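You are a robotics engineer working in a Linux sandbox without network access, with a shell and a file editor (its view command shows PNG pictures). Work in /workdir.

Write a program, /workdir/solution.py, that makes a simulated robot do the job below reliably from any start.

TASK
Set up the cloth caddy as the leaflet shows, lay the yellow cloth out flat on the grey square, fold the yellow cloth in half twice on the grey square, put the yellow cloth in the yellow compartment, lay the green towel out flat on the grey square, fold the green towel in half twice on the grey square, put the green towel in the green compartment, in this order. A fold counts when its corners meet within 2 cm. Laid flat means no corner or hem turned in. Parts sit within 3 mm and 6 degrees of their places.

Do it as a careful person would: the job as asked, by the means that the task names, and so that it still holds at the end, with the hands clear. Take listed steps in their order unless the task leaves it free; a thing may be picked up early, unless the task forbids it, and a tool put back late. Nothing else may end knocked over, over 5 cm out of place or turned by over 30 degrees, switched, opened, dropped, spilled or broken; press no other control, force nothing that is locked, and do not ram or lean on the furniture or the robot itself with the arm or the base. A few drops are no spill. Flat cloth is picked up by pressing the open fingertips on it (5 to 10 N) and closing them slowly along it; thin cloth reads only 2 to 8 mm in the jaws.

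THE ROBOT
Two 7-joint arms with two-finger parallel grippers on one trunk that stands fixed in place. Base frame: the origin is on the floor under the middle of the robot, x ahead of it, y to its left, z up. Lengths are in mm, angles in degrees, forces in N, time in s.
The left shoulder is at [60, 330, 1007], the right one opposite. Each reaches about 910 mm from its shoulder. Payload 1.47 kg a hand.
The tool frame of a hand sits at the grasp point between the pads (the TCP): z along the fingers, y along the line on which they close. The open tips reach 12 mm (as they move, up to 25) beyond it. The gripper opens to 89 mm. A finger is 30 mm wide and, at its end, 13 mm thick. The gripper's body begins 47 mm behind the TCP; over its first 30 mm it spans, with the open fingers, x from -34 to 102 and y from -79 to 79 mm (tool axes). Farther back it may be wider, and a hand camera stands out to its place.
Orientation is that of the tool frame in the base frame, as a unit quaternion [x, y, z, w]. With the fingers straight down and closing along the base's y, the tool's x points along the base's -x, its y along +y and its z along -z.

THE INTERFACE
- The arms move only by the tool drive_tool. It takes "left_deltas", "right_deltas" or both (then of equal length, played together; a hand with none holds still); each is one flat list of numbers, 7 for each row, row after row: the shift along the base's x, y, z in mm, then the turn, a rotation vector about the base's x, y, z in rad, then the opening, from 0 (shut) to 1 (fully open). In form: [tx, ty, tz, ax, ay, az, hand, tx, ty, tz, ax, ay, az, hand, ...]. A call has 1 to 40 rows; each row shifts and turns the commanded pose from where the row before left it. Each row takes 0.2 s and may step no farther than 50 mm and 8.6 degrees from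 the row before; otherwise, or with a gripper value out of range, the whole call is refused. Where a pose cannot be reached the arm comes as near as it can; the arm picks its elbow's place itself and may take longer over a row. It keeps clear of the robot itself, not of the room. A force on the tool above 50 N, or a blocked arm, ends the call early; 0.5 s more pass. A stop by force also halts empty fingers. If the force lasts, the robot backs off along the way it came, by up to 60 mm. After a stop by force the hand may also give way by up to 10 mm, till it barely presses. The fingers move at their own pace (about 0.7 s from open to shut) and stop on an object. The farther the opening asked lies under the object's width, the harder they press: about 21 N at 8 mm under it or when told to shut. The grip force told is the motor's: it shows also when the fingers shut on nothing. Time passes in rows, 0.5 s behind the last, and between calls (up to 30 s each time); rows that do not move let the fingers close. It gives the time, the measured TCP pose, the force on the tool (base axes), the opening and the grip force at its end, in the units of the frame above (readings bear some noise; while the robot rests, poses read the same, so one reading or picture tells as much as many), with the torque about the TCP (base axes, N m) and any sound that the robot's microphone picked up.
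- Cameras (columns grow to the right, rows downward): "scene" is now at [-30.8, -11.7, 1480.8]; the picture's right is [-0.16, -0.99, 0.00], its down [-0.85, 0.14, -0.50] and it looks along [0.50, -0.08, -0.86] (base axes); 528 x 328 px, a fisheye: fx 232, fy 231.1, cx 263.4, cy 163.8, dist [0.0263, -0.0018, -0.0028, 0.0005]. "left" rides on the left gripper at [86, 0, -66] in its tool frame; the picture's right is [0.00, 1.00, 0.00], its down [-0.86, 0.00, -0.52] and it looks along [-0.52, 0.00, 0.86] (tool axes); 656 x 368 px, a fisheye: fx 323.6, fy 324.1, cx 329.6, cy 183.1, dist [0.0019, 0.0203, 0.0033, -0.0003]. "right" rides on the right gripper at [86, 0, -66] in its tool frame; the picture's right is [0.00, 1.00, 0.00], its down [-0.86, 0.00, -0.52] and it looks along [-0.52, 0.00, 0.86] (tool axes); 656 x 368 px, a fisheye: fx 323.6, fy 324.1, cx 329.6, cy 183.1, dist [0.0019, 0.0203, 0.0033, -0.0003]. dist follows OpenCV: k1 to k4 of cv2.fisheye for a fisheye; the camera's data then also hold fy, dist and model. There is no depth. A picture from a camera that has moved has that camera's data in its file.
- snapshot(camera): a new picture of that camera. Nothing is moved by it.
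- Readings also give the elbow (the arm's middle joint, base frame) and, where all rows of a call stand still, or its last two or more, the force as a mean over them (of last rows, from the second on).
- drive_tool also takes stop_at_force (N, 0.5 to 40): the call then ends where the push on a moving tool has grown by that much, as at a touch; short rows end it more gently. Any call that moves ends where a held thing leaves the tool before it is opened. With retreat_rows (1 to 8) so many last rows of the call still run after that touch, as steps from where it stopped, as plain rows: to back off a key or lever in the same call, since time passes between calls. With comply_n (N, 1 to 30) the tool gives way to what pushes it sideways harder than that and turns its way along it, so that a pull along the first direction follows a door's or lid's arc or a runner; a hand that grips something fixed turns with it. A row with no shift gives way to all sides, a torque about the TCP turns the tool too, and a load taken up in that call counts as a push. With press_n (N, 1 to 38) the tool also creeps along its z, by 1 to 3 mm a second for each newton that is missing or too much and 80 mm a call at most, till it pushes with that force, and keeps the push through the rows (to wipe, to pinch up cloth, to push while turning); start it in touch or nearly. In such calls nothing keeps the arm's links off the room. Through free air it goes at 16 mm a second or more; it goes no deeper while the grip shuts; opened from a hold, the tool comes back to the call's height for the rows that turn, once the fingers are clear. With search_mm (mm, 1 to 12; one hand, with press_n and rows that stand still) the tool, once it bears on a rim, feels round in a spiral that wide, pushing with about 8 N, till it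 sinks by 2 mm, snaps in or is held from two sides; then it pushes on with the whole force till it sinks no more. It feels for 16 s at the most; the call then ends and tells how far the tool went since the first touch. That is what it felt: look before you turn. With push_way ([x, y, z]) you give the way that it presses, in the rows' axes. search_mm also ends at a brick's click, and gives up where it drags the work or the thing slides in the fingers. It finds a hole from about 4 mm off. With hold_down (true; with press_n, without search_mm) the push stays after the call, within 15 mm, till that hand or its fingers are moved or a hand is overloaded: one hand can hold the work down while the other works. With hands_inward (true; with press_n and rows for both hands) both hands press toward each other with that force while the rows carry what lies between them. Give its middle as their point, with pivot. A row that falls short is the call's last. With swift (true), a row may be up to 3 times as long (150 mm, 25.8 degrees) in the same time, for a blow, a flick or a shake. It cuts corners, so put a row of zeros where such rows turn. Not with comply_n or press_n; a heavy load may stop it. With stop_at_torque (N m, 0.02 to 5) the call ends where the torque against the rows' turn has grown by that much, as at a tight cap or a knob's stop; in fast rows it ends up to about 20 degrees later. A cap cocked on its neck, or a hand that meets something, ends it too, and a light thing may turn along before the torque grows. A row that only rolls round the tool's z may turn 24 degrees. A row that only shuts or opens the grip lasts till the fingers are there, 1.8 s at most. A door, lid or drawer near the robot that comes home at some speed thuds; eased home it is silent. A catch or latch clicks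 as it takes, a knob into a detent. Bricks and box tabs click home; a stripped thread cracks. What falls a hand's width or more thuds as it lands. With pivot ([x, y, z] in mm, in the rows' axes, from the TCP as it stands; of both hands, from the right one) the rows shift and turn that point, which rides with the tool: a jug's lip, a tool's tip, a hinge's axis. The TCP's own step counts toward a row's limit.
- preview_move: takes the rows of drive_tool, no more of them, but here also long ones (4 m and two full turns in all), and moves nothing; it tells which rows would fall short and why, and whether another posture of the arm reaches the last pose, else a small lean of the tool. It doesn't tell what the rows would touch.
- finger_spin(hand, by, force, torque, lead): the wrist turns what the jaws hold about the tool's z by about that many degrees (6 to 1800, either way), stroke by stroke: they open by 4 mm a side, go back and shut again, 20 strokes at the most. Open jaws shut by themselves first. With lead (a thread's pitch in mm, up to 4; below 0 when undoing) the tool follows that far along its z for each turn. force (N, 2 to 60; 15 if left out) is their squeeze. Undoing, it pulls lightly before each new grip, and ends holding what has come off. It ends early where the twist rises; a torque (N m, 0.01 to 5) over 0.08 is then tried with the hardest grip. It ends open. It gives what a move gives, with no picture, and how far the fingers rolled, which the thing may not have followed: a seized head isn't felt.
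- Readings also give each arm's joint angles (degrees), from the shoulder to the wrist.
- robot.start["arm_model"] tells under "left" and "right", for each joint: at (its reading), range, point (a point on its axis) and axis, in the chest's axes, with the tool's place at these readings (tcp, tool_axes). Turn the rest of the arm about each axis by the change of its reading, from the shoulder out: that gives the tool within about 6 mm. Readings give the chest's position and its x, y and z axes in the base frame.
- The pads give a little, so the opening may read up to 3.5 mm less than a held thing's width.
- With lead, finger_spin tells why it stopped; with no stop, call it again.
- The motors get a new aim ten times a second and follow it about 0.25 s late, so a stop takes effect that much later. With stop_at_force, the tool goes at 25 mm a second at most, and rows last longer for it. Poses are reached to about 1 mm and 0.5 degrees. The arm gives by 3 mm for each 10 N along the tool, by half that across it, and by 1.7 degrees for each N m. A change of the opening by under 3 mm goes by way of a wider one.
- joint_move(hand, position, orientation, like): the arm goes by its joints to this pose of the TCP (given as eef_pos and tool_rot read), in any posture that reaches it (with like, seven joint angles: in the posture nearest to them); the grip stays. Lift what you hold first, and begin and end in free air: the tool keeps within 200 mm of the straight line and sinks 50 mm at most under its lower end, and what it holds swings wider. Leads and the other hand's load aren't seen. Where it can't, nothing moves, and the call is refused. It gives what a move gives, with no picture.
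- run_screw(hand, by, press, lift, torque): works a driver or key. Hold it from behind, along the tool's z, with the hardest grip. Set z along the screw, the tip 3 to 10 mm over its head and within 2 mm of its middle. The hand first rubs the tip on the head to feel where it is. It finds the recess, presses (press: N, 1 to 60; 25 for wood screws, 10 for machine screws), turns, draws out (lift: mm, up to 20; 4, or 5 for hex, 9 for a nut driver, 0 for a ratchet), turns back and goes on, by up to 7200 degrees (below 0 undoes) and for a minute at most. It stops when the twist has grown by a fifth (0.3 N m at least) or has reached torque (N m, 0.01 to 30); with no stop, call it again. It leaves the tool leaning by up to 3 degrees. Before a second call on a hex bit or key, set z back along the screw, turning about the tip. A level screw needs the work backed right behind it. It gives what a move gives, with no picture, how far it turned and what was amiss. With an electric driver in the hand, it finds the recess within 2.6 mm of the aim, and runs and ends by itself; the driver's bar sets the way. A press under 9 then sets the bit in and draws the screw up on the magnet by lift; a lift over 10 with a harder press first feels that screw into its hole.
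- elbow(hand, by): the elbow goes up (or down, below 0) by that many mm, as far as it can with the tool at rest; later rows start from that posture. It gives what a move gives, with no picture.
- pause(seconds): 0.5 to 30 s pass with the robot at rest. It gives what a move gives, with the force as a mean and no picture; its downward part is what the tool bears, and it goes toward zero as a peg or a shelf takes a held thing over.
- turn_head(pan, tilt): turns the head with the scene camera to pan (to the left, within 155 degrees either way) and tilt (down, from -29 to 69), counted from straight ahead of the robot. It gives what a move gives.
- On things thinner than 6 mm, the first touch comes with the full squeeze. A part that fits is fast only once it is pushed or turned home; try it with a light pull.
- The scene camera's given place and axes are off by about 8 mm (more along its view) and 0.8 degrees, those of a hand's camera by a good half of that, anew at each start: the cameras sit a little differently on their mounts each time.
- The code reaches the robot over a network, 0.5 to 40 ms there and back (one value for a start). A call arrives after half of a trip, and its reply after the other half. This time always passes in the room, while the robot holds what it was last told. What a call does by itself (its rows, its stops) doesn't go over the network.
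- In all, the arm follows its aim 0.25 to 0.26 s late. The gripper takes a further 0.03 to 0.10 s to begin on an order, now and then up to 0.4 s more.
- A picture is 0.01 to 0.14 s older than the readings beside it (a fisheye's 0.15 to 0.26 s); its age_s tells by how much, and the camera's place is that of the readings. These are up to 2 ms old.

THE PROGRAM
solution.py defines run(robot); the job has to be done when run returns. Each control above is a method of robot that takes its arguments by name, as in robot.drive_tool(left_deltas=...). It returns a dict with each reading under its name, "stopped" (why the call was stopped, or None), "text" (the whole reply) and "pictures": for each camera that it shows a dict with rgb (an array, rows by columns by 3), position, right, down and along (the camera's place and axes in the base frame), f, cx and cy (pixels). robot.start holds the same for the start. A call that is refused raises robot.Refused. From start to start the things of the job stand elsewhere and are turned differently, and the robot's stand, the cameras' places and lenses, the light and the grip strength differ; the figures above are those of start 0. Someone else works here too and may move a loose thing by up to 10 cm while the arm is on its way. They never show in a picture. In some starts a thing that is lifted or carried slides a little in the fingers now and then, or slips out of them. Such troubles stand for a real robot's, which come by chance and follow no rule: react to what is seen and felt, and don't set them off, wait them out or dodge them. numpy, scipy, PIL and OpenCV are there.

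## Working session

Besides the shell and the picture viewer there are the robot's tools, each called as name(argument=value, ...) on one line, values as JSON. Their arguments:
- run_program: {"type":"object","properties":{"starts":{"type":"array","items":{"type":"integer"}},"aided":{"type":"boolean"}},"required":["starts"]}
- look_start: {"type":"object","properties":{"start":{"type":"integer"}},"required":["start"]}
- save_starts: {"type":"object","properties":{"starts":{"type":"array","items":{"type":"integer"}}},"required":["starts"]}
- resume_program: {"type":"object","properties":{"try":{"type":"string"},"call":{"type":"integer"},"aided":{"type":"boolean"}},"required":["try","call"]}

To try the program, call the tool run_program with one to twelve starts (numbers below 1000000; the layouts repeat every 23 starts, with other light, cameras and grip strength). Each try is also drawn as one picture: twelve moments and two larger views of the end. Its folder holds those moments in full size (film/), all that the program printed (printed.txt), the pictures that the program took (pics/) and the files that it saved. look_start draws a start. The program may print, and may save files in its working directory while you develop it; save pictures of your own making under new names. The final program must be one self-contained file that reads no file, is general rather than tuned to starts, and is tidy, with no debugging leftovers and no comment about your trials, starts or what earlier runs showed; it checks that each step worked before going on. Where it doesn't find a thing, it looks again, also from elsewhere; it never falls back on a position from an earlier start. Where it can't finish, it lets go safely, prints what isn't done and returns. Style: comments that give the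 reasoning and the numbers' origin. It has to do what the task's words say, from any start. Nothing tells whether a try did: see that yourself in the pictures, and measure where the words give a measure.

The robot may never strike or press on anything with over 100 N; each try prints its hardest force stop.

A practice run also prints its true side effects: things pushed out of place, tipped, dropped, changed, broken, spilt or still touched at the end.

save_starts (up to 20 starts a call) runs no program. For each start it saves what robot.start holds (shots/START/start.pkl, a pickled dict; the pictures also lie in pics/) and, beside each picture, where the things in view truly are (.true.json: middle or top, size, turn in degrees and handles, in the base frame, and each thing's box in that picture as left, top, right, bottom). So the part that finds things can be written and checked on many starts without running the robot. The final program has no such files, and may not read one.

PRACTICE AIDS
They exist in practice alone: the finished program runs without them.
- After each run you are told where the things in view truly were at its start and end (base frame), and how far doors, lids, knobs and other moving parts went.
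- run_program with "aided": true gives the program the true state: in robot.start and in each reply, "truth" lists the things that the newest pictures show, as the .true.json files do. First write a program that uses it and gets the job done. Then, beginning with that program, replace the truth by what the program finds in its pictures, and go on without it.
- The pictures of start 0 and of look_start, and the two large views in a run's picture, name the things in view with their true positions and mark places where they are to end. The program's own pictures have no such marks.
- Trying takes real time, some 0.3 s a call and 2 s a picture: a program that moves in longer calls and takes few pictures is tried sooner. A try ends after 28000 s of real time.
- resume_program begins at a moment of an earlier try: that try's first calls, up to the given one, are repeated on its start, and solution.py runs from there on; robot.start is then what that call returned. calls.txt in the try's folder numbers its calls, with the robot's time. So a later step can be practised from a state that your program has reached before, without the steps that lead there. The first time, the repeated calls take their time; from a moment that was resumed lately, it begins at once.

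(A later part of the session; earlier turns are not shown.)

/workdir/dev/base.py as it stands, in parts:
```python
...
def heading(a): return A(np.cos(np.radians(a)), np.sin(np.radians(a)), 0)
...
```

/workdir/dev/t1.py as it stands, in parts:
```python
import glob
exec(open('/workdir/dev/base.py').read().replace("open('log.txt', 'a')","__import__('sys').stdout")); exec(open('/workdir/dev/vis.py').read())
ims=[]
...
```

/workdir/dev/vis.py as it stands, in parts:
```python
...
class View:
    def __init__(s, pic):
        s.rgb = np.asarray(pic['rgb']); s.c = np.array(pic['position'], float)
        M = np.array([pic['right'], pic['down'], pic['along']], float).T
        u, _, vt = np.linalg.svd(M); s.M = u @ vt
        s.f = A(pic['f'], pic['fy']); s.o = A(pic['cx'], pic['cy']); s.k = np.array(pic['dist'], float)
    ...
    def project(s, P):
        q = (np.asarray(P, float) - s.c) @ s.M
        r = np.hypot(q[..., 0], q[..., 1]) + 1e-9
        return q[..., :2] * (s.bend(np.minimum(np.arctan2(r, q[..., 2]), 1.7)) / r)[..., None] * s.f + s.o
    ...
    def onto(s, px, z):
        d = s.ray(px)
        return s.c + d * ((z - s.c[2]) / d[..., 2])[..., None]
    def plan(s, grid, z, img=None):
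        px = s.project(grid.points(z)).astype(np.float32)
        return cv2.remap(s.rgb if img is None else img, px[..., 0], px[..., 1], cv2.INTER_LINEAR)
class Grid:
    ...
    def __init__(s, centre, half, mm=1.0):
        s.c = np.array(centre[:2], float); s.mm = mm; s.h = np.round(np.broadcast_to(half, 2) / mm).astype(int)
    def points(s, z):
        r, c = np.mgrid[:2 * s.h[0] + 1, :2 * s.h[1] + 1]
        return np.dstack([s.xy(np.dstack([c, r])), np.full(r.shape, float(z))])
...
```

View /workdir/dev/t.png

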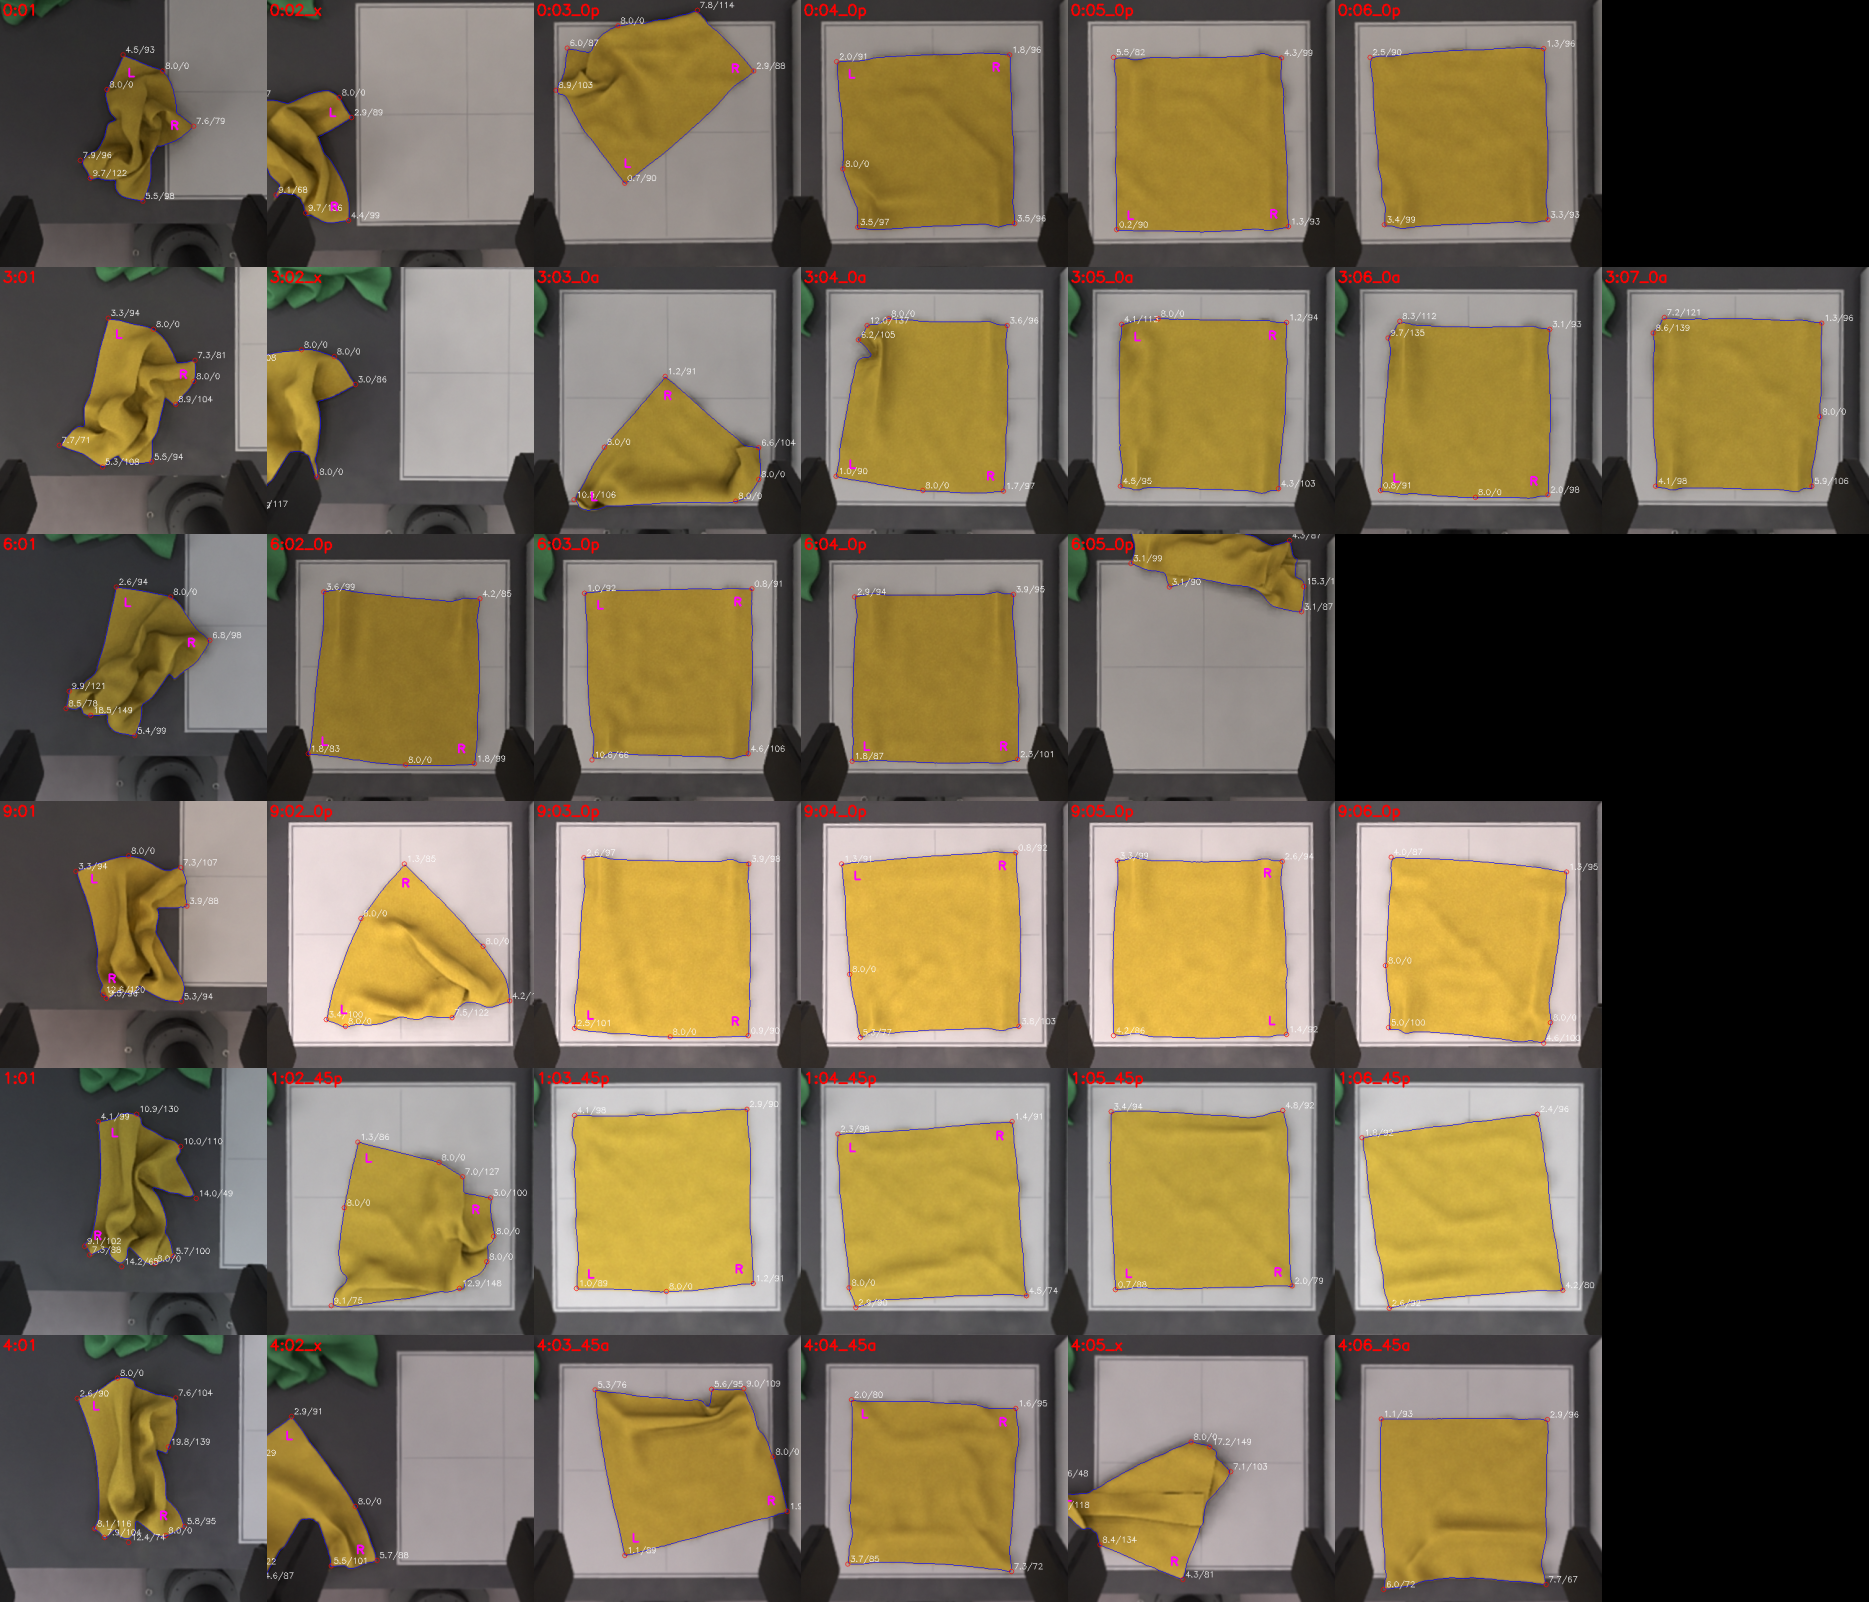

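View /workdir/dev/m.png

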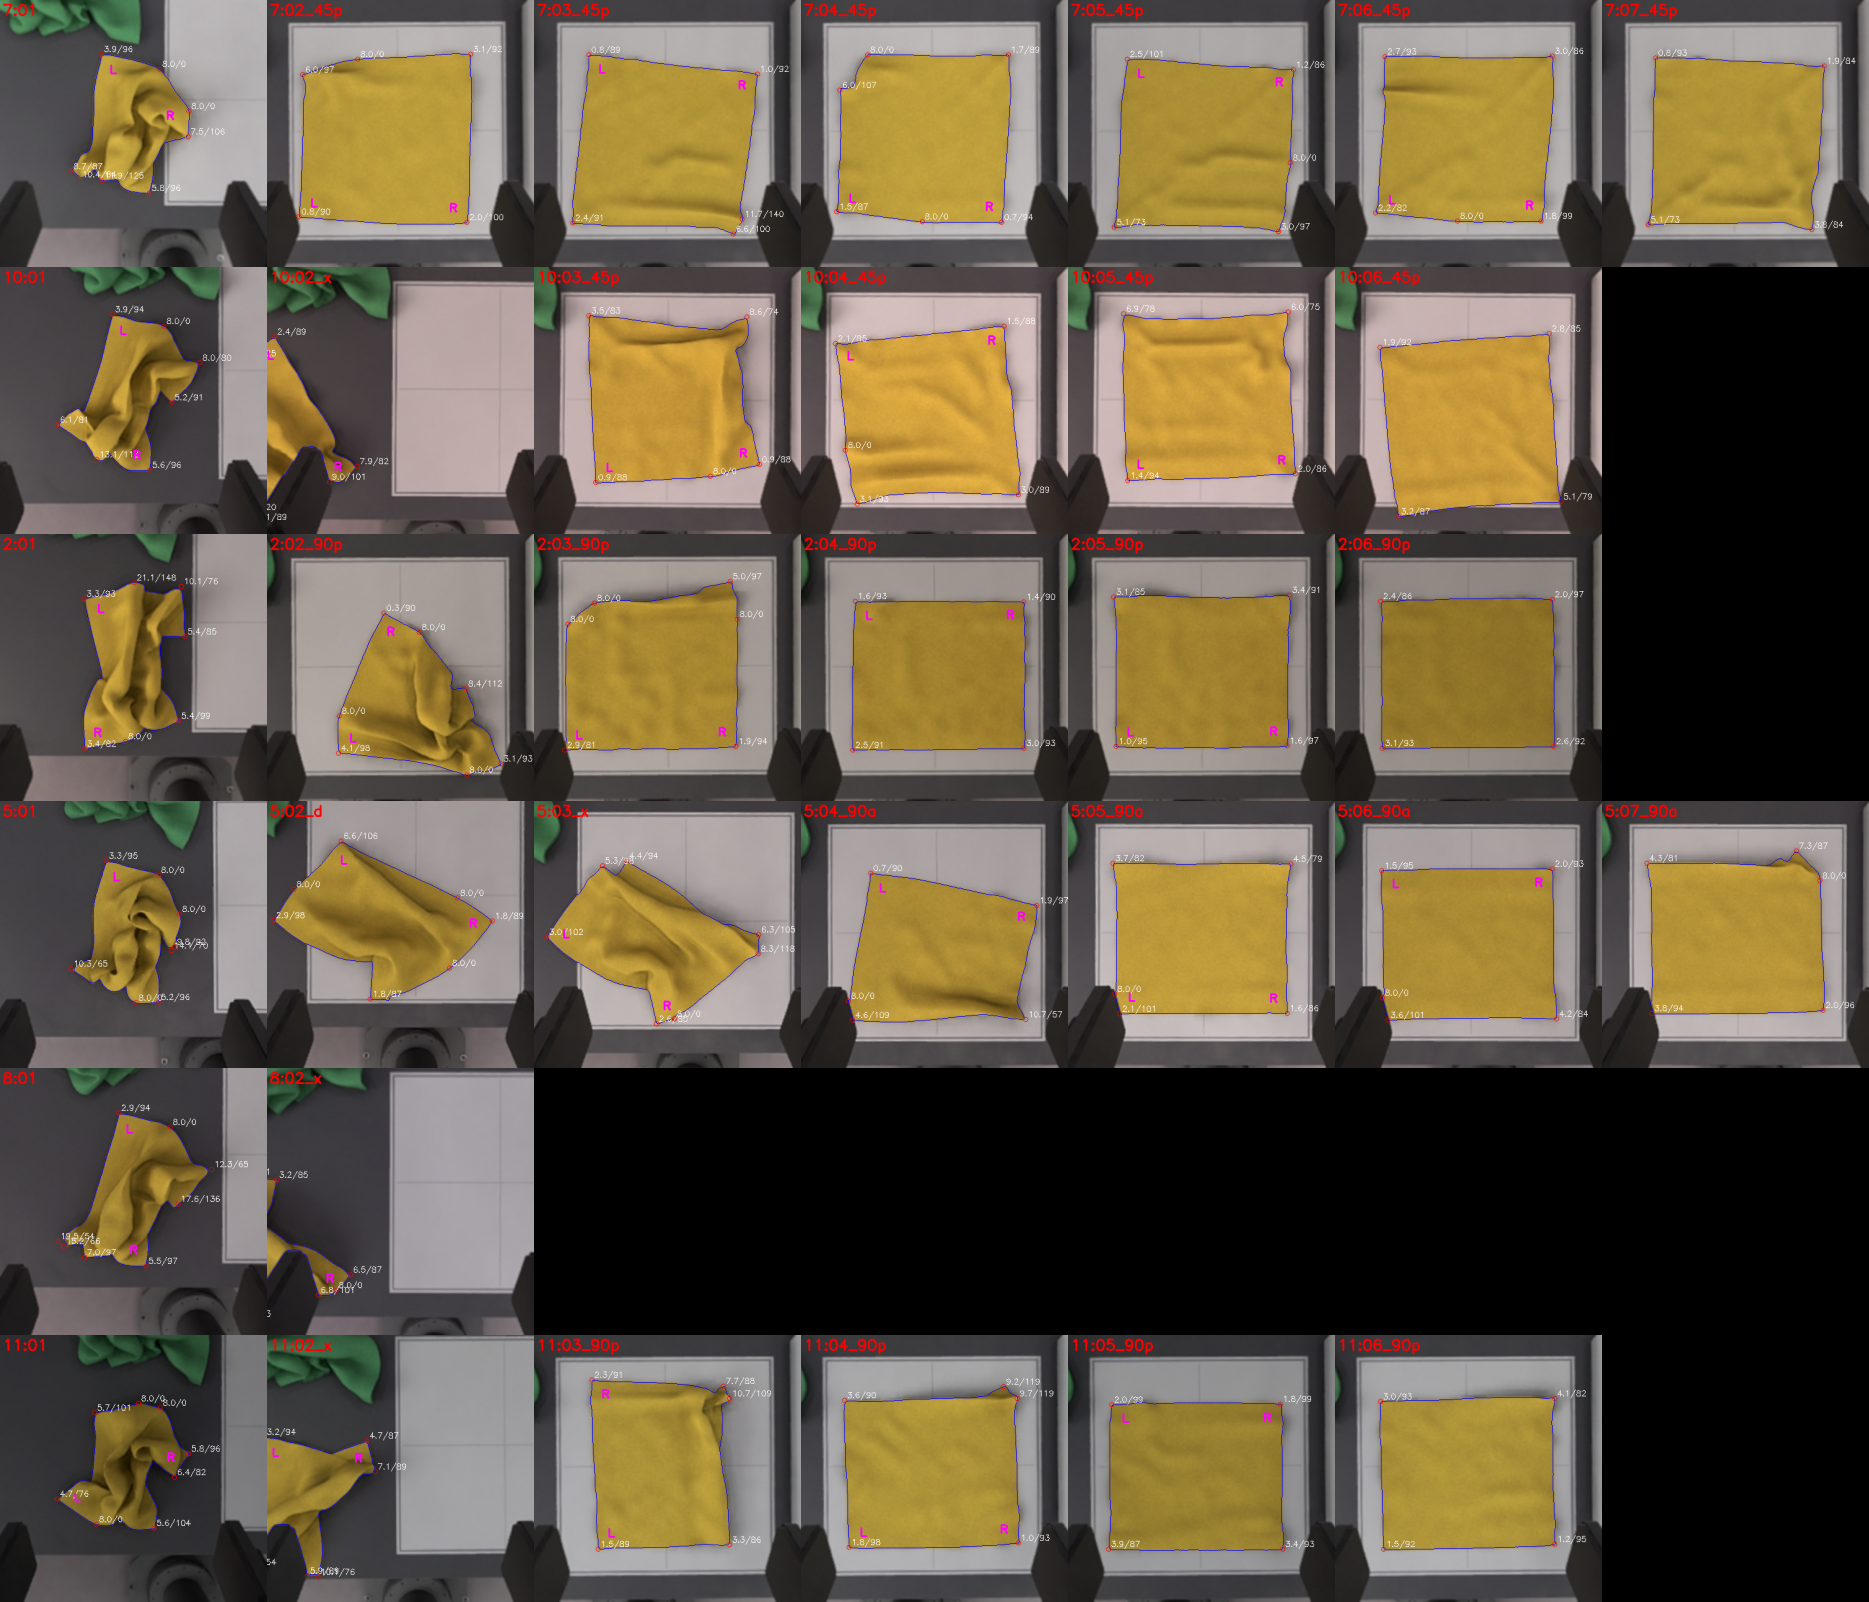

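```bash
cd /workdir; ls runs/007_start0/*.pkl; cat dev/e4.py dev/e5.py | head -70; python3 - <<'E'
import pickle,glob,cv2,numpy as np
ims=[]
for f in sorted(glob.glob('runs/007_start6/snap*.pkl')):
    d=pickle.load(open(f,'rb')); p=list(d['pictures'].values())[0]; im=p['rgb'][...,::-1].copy()
    im=cv2.resize(im,(656,368)); cv2.putText(im,f.split('/')[-1],(4,14),0,0.5,(0,0,255),1); ims.append(im)
while len(ims)%3: ims.append(ims[0]*0)
cv2.imwrite('dev/m.png',np.vstack([np.hstack(ims[i:i+3]) for i in range(0,len(ims),3)]))
E
```

```text
runs/007_start0/snap_001_y.pkl
runs/007_start0/snap_002_parts.pkl
runs/007_start0/snap_003_scene.pkl
runs/007_start0/snap_004_g.pkl
runs/007_start0/snap_005_caddy.pkl
runs/007_start0/snap_006_calR.pkl
runs/007_start0/snap_007_calR.pkl
runs/007_start0/snap_008_calR.pkl
runs/007_start0/snap_009_calL.pkl
runs/007_start0/snap_010_calL.pkl
runs/007_start0/snap_011_calL.pkl

def run(robot):
    b = Bot(robot); b.truth = robot.start['truth']
    y = np.array(b.true('yellow cloth')['centre']); g = np.array(b.true('green towel')['centre']); sq = np.array(b.true('grey square')['top'])
    cad = sq + A(15, -295, 0)
    b.go(left=over(y, 330), right=over(cad + A(0, -230, 0), 400))
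    b.snap(L, 'y'); b.snap(R, 'parts'); b.snap('scene')
    b.go(left=over(g - A(20, 0, 0), 300), right=over(cad, 400))
    b.snap(L, 'g'); b.snap(R, 'caddy')
    b.go(left=over(A(450, 350, 0), 330), right=over(sq, 450))
    b.snap(R, 'calR')
    for yaw, hgt, ex, off in ((90, 330, 0, A(0, 0, 0)), (270, 330, -22, A(0, 100, 0))):
        b.go(right=over(sq + off, hgt, yaw, ex)); b.snap(R, 'calR')
    b.go(left=over(sq, 450), right=over(cad + A(-50, -150, 0), 300))
    b.snap(L, 'calL')
    for yaw, hgt, ex, off in ((270, 330, 0, A(0, 0, 0)), (90, 330, -22, A(0, -100, 0))):
        b.go(left=over(sq + off, hgt, yaw, ex)); b.snap(L, 'calL')

def azim(h, p): return bearing(np.asarray(p)[:2] - A(60, 330 * SIDE[h]))
def pick_yaw(h, p, yaw):
    mid = 180 + azim(h, p)
    return mid + (yaw - mid + 90) % 180 - 90
def tip_pose(p, a, z): return A(p[0], p[1], z) - rot(a).apply(A(0, 0, 25))
def pinch(b, h, p, a, w, f=7, n=8):
    lift = 15 * np.sin(np.radians(np.linalg.norm(a[1:])))
    b.path([{h: (tip_pose(p, a, TABLE + 70), a, w / 89)}, {h: (tip_pose(p, a, TABLE + lift + 10),)}])
    b.move(h, tip_pose(p, a, TABLE + lift - 8), stop_at_force=3)
    t0 = b.last['time']
    r = b.rows({h: [[0]*6+[g] for g in np.linspace(w / 89,0,n)] + [[0]*7]*1}, press_n=f, push_way=[0, 0, -1]); b.g[h] = 0
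    log('pinch', r[h+'_eef_pos'], 'open', r[h+'_opening'], 't', t0, r['time'])
def run(robot):
    b = Bot(robot); b.truth = robot.start['truth']
    k = [442, 531, 383, 457, 453, 440, 384, 438].index(int(robot.start['left_eef_pos'][0]))
    col = 'yellow' if k % 2 == 0 else 'green'; name = 'yellow cloth' if k % 2 == 0 else 'green towel'
    c = np.array(b.true(name)['centre']); sq = np.array(b.true('grey square')['top'])
    P = [(30, 45, 0, 0), (22, 30, 0, 0), (30, 45, 30, 0), (25, 45, 0, 90)]
    P = P[k // 2:] + P[:k // 2]
    b.go(left=(A(500, 250, 1050), att(180)), right=(A(400, -450, 1000), att(180)))
    for t in range(4):
        b.go(left=over(c - A(50, 0, 0) * (c[0] > 700), 380 if t else 350, extra=8 * (c[0] > 700)))
        v = View(b.snap(L, 'top')); G = Grid(c, 250); m = cloth_mask(v, G, col, c); cs = find_corners(outline(m, G)); draw(v, G, m, cs, f'top{t}.png')
        if t == 3: break
        q = cs[0]; inset, w, lean, turn = P[t]
        if t == 0 and col == 'green':
            lean, turn = 35, 0; q = max(cs, key=lambda q: q['tip'][0])
        p = q['tip'] + inset * q['inward']
        yaw = pick_yaw(L, p, bearing(q['inward']) + turn)
        a = att(yaw, lean, yaw + 180)
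        log('trial', t, col, 'tip', q['tip'], 'cost', float(q['cost']), 'inset,w,lean,turn', (inset, w, lean, turn), a)
        pinch(b, L, p, a, w)
        b.move(L, b.p[L] + A(0, 0, 70), step=25); b.snap(L, 'held'); log('lifted', b.last['left_opening'], b.last['left_finger_force'])
        if b.last['left_opening'] < 1: b.move(L, None, None, 1); continue
        x = 540 if col == 'yellow' else 640; y = sq[1] - 100 if col == 'yellow' else sq[1] - 160
        b.path([{L: (A(b.p[L][0] * .5 + 250, b.p[L][1], 1050),)}, {L: (A(x - 20, y + 20, 1130), att(90, 30, -90))}], hold=2)
        b.snap('scene')
        b.path([{L: (A(x, y + 150, 930), att(90, 20, -90))}, {L: (A(x, y + 280, 810),)}, {L: (A(x, y + 350, 775),)}], step=35)
        b.grip(L, 0.5, 2); b.move(L, b.p[L] + A(0, 30, 70))
        c = A(x, y + 180, 0)
```

View /workdir/dev/m.png

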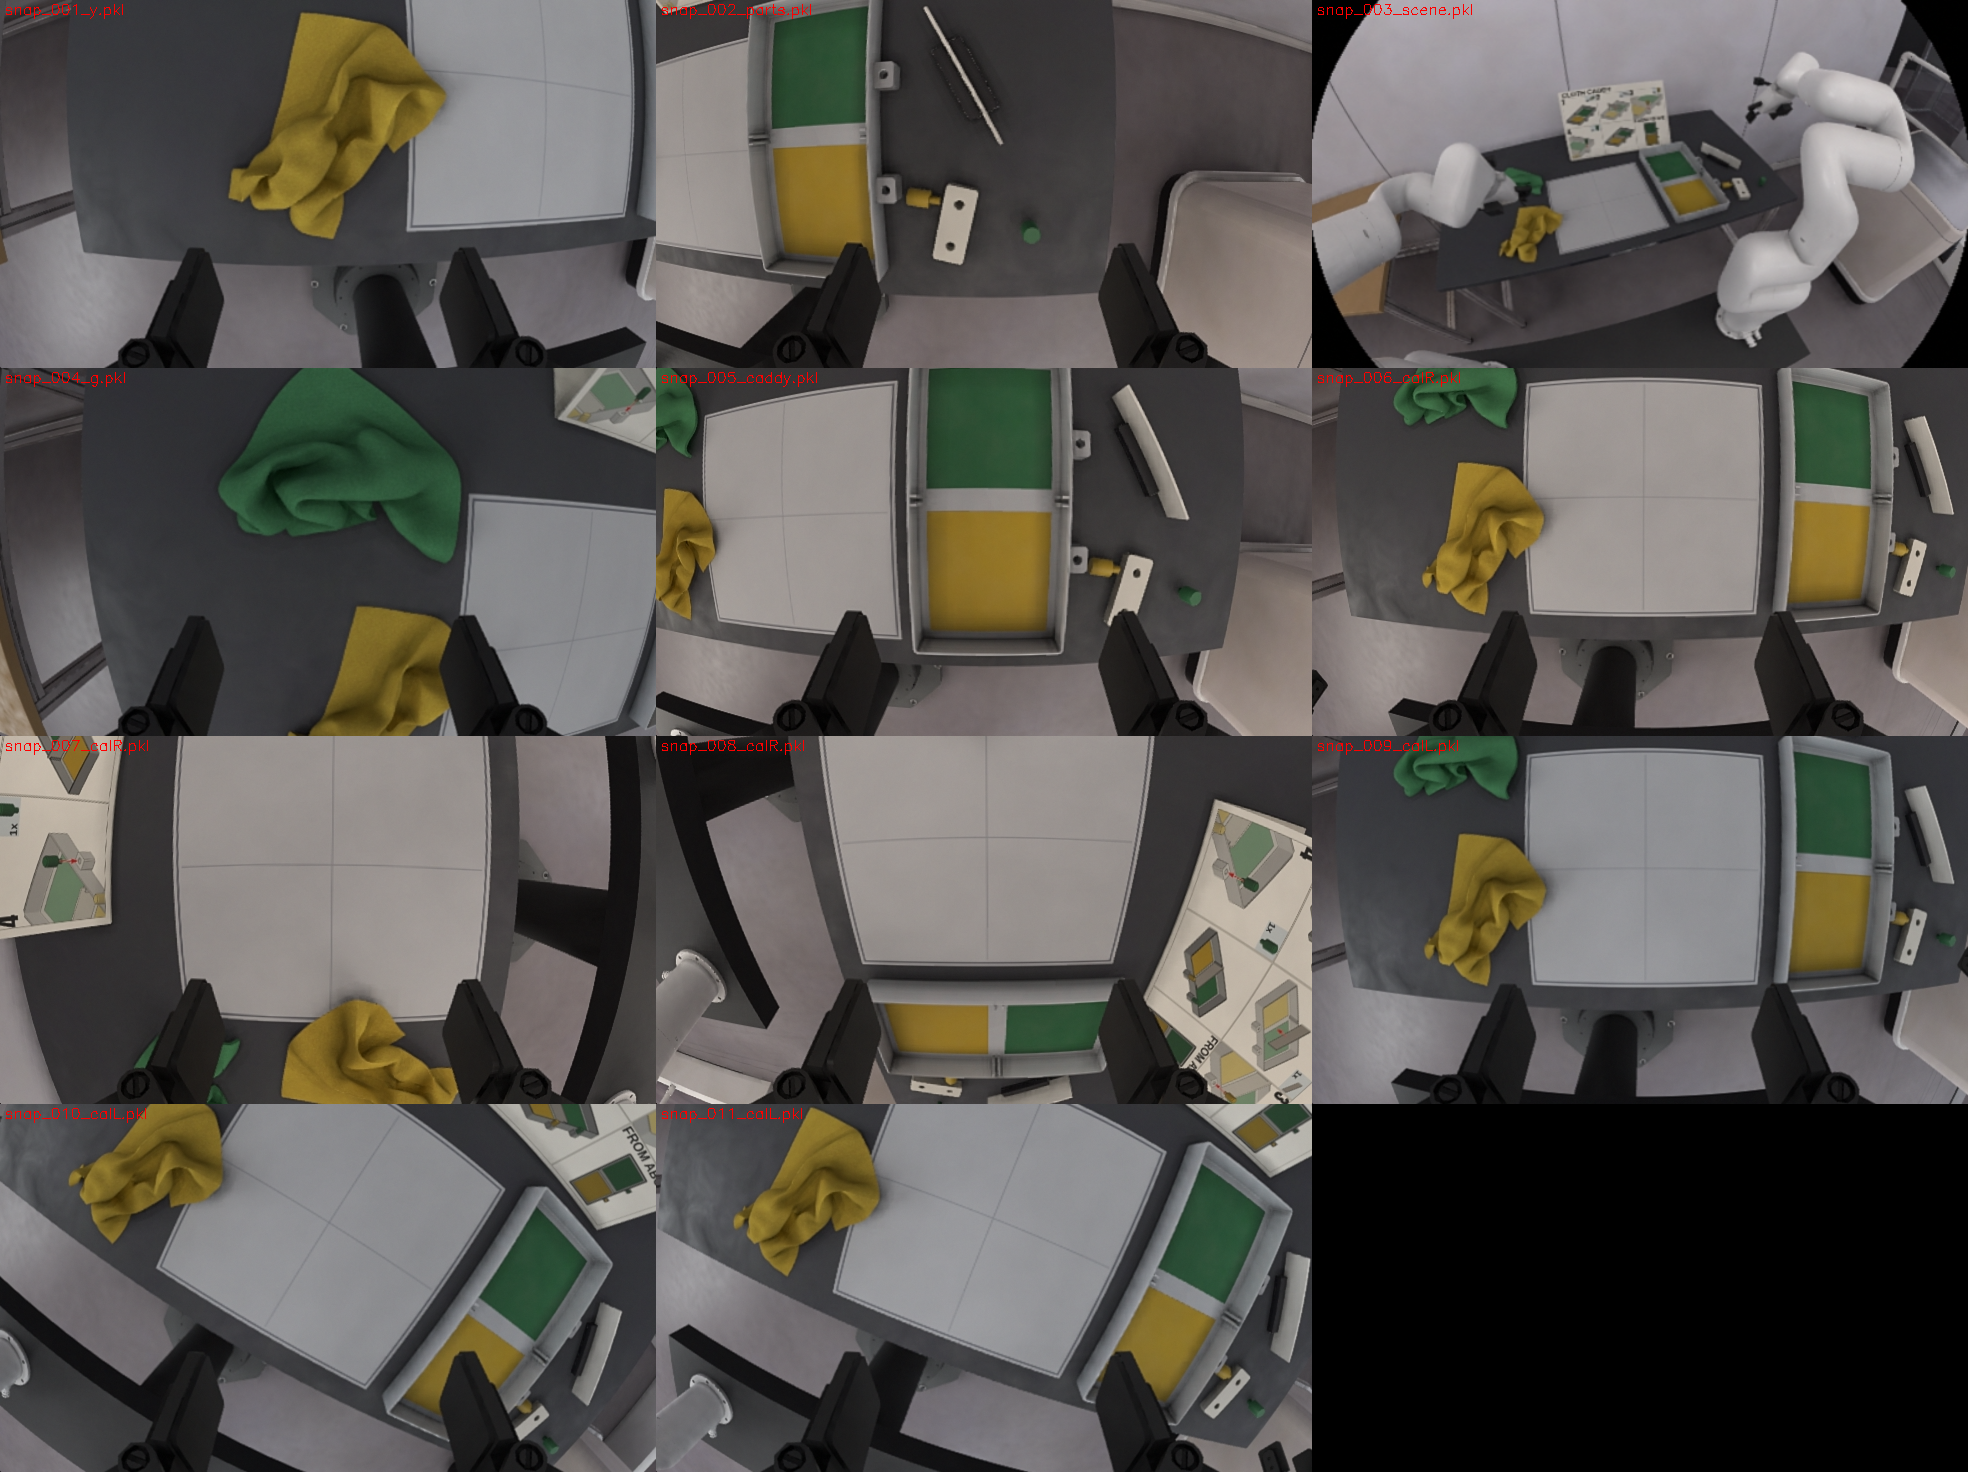

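```bash
cd /workdir; python3 - <<'E'
s=open('dev/vis.py').read()
s=s.replace("""    def __init__(s, pic):
        s.rgb = np.asarray(pic['rgb']); s.c = np.array(pic['position'], float)""","""    def __init__(s, pic, fix=np.zeros(6)):
        s.rgb = np.asarray(pic['rgb'])""").replace("u, _, vt = np.linalg.svd(M); s.M = u @ vt","u, _, vt = np.linalg.svd(M); M = u @ vt\n        s.c = np.array(pic['position'], float) + M @ fix[:3]; s.M = M @ Rot.from_rotvec(np.radians(fix[3:])).as_matrix()")
s=s.replace("    def plan(s, grid, z, img=None):\n        px = s.project(grid.points(z)).astype(np.float32)\n        return cv2.remap(s.rgb if img is None else img, px[..., 0], px[..., 1], cv2.INTER_LINEAR)","    def sample(s, P, img=None):\n        px = s.project(P).astype(np.float32)\n        return cv2.remap(s.rgb if img is None else img, px[..., 0], px[..., 1], cv2.INTER_LINEAR)\n    def plan(s, grid, z, img=None): return s.sample(grid.points(z), img)")
open('dev/vis.py','w').write(s)
E
cat > dev/cal.py <<'E'

from scipy.optimize import least_squares
def grey(rgb):
    """brightness of the colourless parts"""
    rgb = rgb.astype(np.float32)
    return np.maximum(2 * rgb.min(-1) - rgb.max(-1), 0)
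def steps(v, img, starts, way, reach, least):
    """pixels where img falls most steeply along way, near each start"""
    t = np.arange(-reach, reach + 0.1, 0.25)
    prof = v.sample(starts[:, None] + t[:, None] * way, img)
    fall = -ndi.gaussian_filter1d(prof, 3, axis=1, order=1, mode='nearest')
    k = np.clip(fall.argmax(1), 1, len(t) - 2); i = np.arange(len(k))
    a, m, c = fall[i, k - 1], fall[i, k], fall[i, k + 1]
    at = t[k] + 0.125 * (a - c) / np.minimum(a - 2 * m + c, -1e-6)
    px = v.project(starts + at[:, None] * way); H, W = img.shape
    ok = (m > least * np.percentile(m, 75)) & (np.abs(at) < reach - 1) & (px.min(1) > 4) & (px[:, 0] < W - 5) & (px[:, 1] < H - 5)
    return px[ok]
def calibrate(pics, centre):
    """pics: list of (hand, picture). x: square x, y, z, turn, half size, then 6 for each hand"""
    x = np.r_[centre, 0, 175, np.zeros(12)]
    fix = lambda x, h: x[5:11] if h == L else x[11:]
    for reach in (22, 6, 3):
        seen = []
        for h, pic in pics:
            v = View(pic, fix(x, h)); img = grey(v.rgb); px, side = [], []
            for k in range(0, 360, 90):
                out = heading(x[3] + k)
                found = steps(v, img, x[:3] + out * x[4] + np.linspace(-160, 160, 33)[:, None] * heading(x[3] + k + 90), out, reach, 0.7)
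                px.append(found); side += [k] * len(found)
            seen.append((h, pic, np.vstack(px), np.array(side)))
        def miss(x):
            out = [(View(pic, fix(x, h)).onto(px, x[2]) - x[:3]) * np.c_[np.cos(np.radians(side + x[3])), np.sin(np.radians(side + x[3])), 0 * side] for h, pic, px, side in seen]
            return np.r_[np.vstack(out).sum(1) - x[4], x[5:] / np.tile([12, 12, 12, 1.5, 1.5, 1.5], 2)]
        fit = least_squares(miss, x, loss='cauchy', f_scale=reach / 6, x_scale='jac'); x = fit.x
    return x, np.median(np.abs(fit.fun)), len(fit.fun)
E
cat > dev/t4.py <<'E'
import sys, glob, os, time; os.chdir('/tmp')
for f in ('base','vis','cal'): exec(open(f'/workdir/dev/{f}.py').read())
np.set_printoptions(precision=2,suppress=True,linewidth=200)
for k in (0,1,2,5,6,7,15,22):
    pics=[]
    for f in sorted(glob.glob(f'/workdir/runs/007_start{k}/snap_*cal?.pkl')):
        d=pickle.load(open(f,'rb')); h,p=list(d['pictures'].items())[0]; pics.append((h,p))
        for t in d['truth']:
            if t['name']=='grey square': sq=np.array(t['top'])
    t0=time.time(); x,e,n=calibrate(pics, sq+np.random.randn(3)*5)
    print(k,x[:3]-sq,x[3:5],x[5:11],x[11:],round(e,2),n,round(time.time()-t0,1))
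print({k:v for k,v in p.items() if k!='rgb'})
E
python3 dev/t4.py
```

```text
0 [ 0.21 -1.57  0.78] [ -0.05 176.22] [ 0.18  0.37 -3.5  -0.19 -0.11  0.15] [ 0.22  1.82  5.98 -0.06  0.45  0.42] 0.21 607 1.9
1 [ 1.9  -1.65 -1.3 ] [ -0.22 173.23] [ 2.52 -4.54 11.17 -0.37 -0.2  -0.35] [ 7.54  2.5  27.58 -0.24 -1.   -0.03] 0.3 590 2.8
2 [-0.14  1.19  4.57] [ -1.28 176.02] [ 2.33  1.45  3.61 -0.55 -0.54  0.91] [-1.08  2.01 -4.32 -0.19 -0.29  1.47] 0.26 636 1.4
5 [-1.17 -0.7   2.55] [  1.07 175.07] [-1.17  0.52 -6.04  0.58  0.44 -0.99] [-4.8   3.57 -1.81 -0.14  0.36 -1.05] 0.31 641 1.5
6 [ 1.77 -2.19 -9.73] [ -0.79 174.43] [ 2.05 -6.31  6.62 -0.63 -0.18  0.84] [-0.71 -2.33  6.37 -0.1  -0.19  0.81] 0.27 598 2.3
7 [-0.84 -0.3   3.06] [ -0.24 177.72] [  6.9    1.83 -15.85  -0.8   -0.7    0.19] [ 4.12  8.1  -7.05  0.11 -0.24  0.53] 0.32 576 2.1
15 [-0.88  1.19 -3.24] [ -0.99 174.06] [-2.38 -2.69  0.2  -0.36  0.25  0.85] [ 6.05  2.57  4.47 -0.29 -0.64  0.92] 0.34 598 1.6
22 [-0.68 -0.63  3.35] [  0.77 173.47] [10.05  0.64 13.43 -0.3  -0.3  -1.29] [ 1.79  5.18 14.19 -0.15 -0.49 -0.55] 0.33 603 1.6
{'position': array([ 603.7, -155.5, 1070.5]), 'right': array([-1.,  0.,  0.]), 'down': array([0.  , 0.86, 0.52]), 'along': array([-0.  ,  0.52, -0.86]), 'f': 323.6, 'cx': 329.6, 'cy': 183.1, 'fy': 324.1, 'dist': array([ 0.  ,  0.02,  0.  , -0.  ]), 'model': 'fisheye', 'age_s': 0.178}
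```

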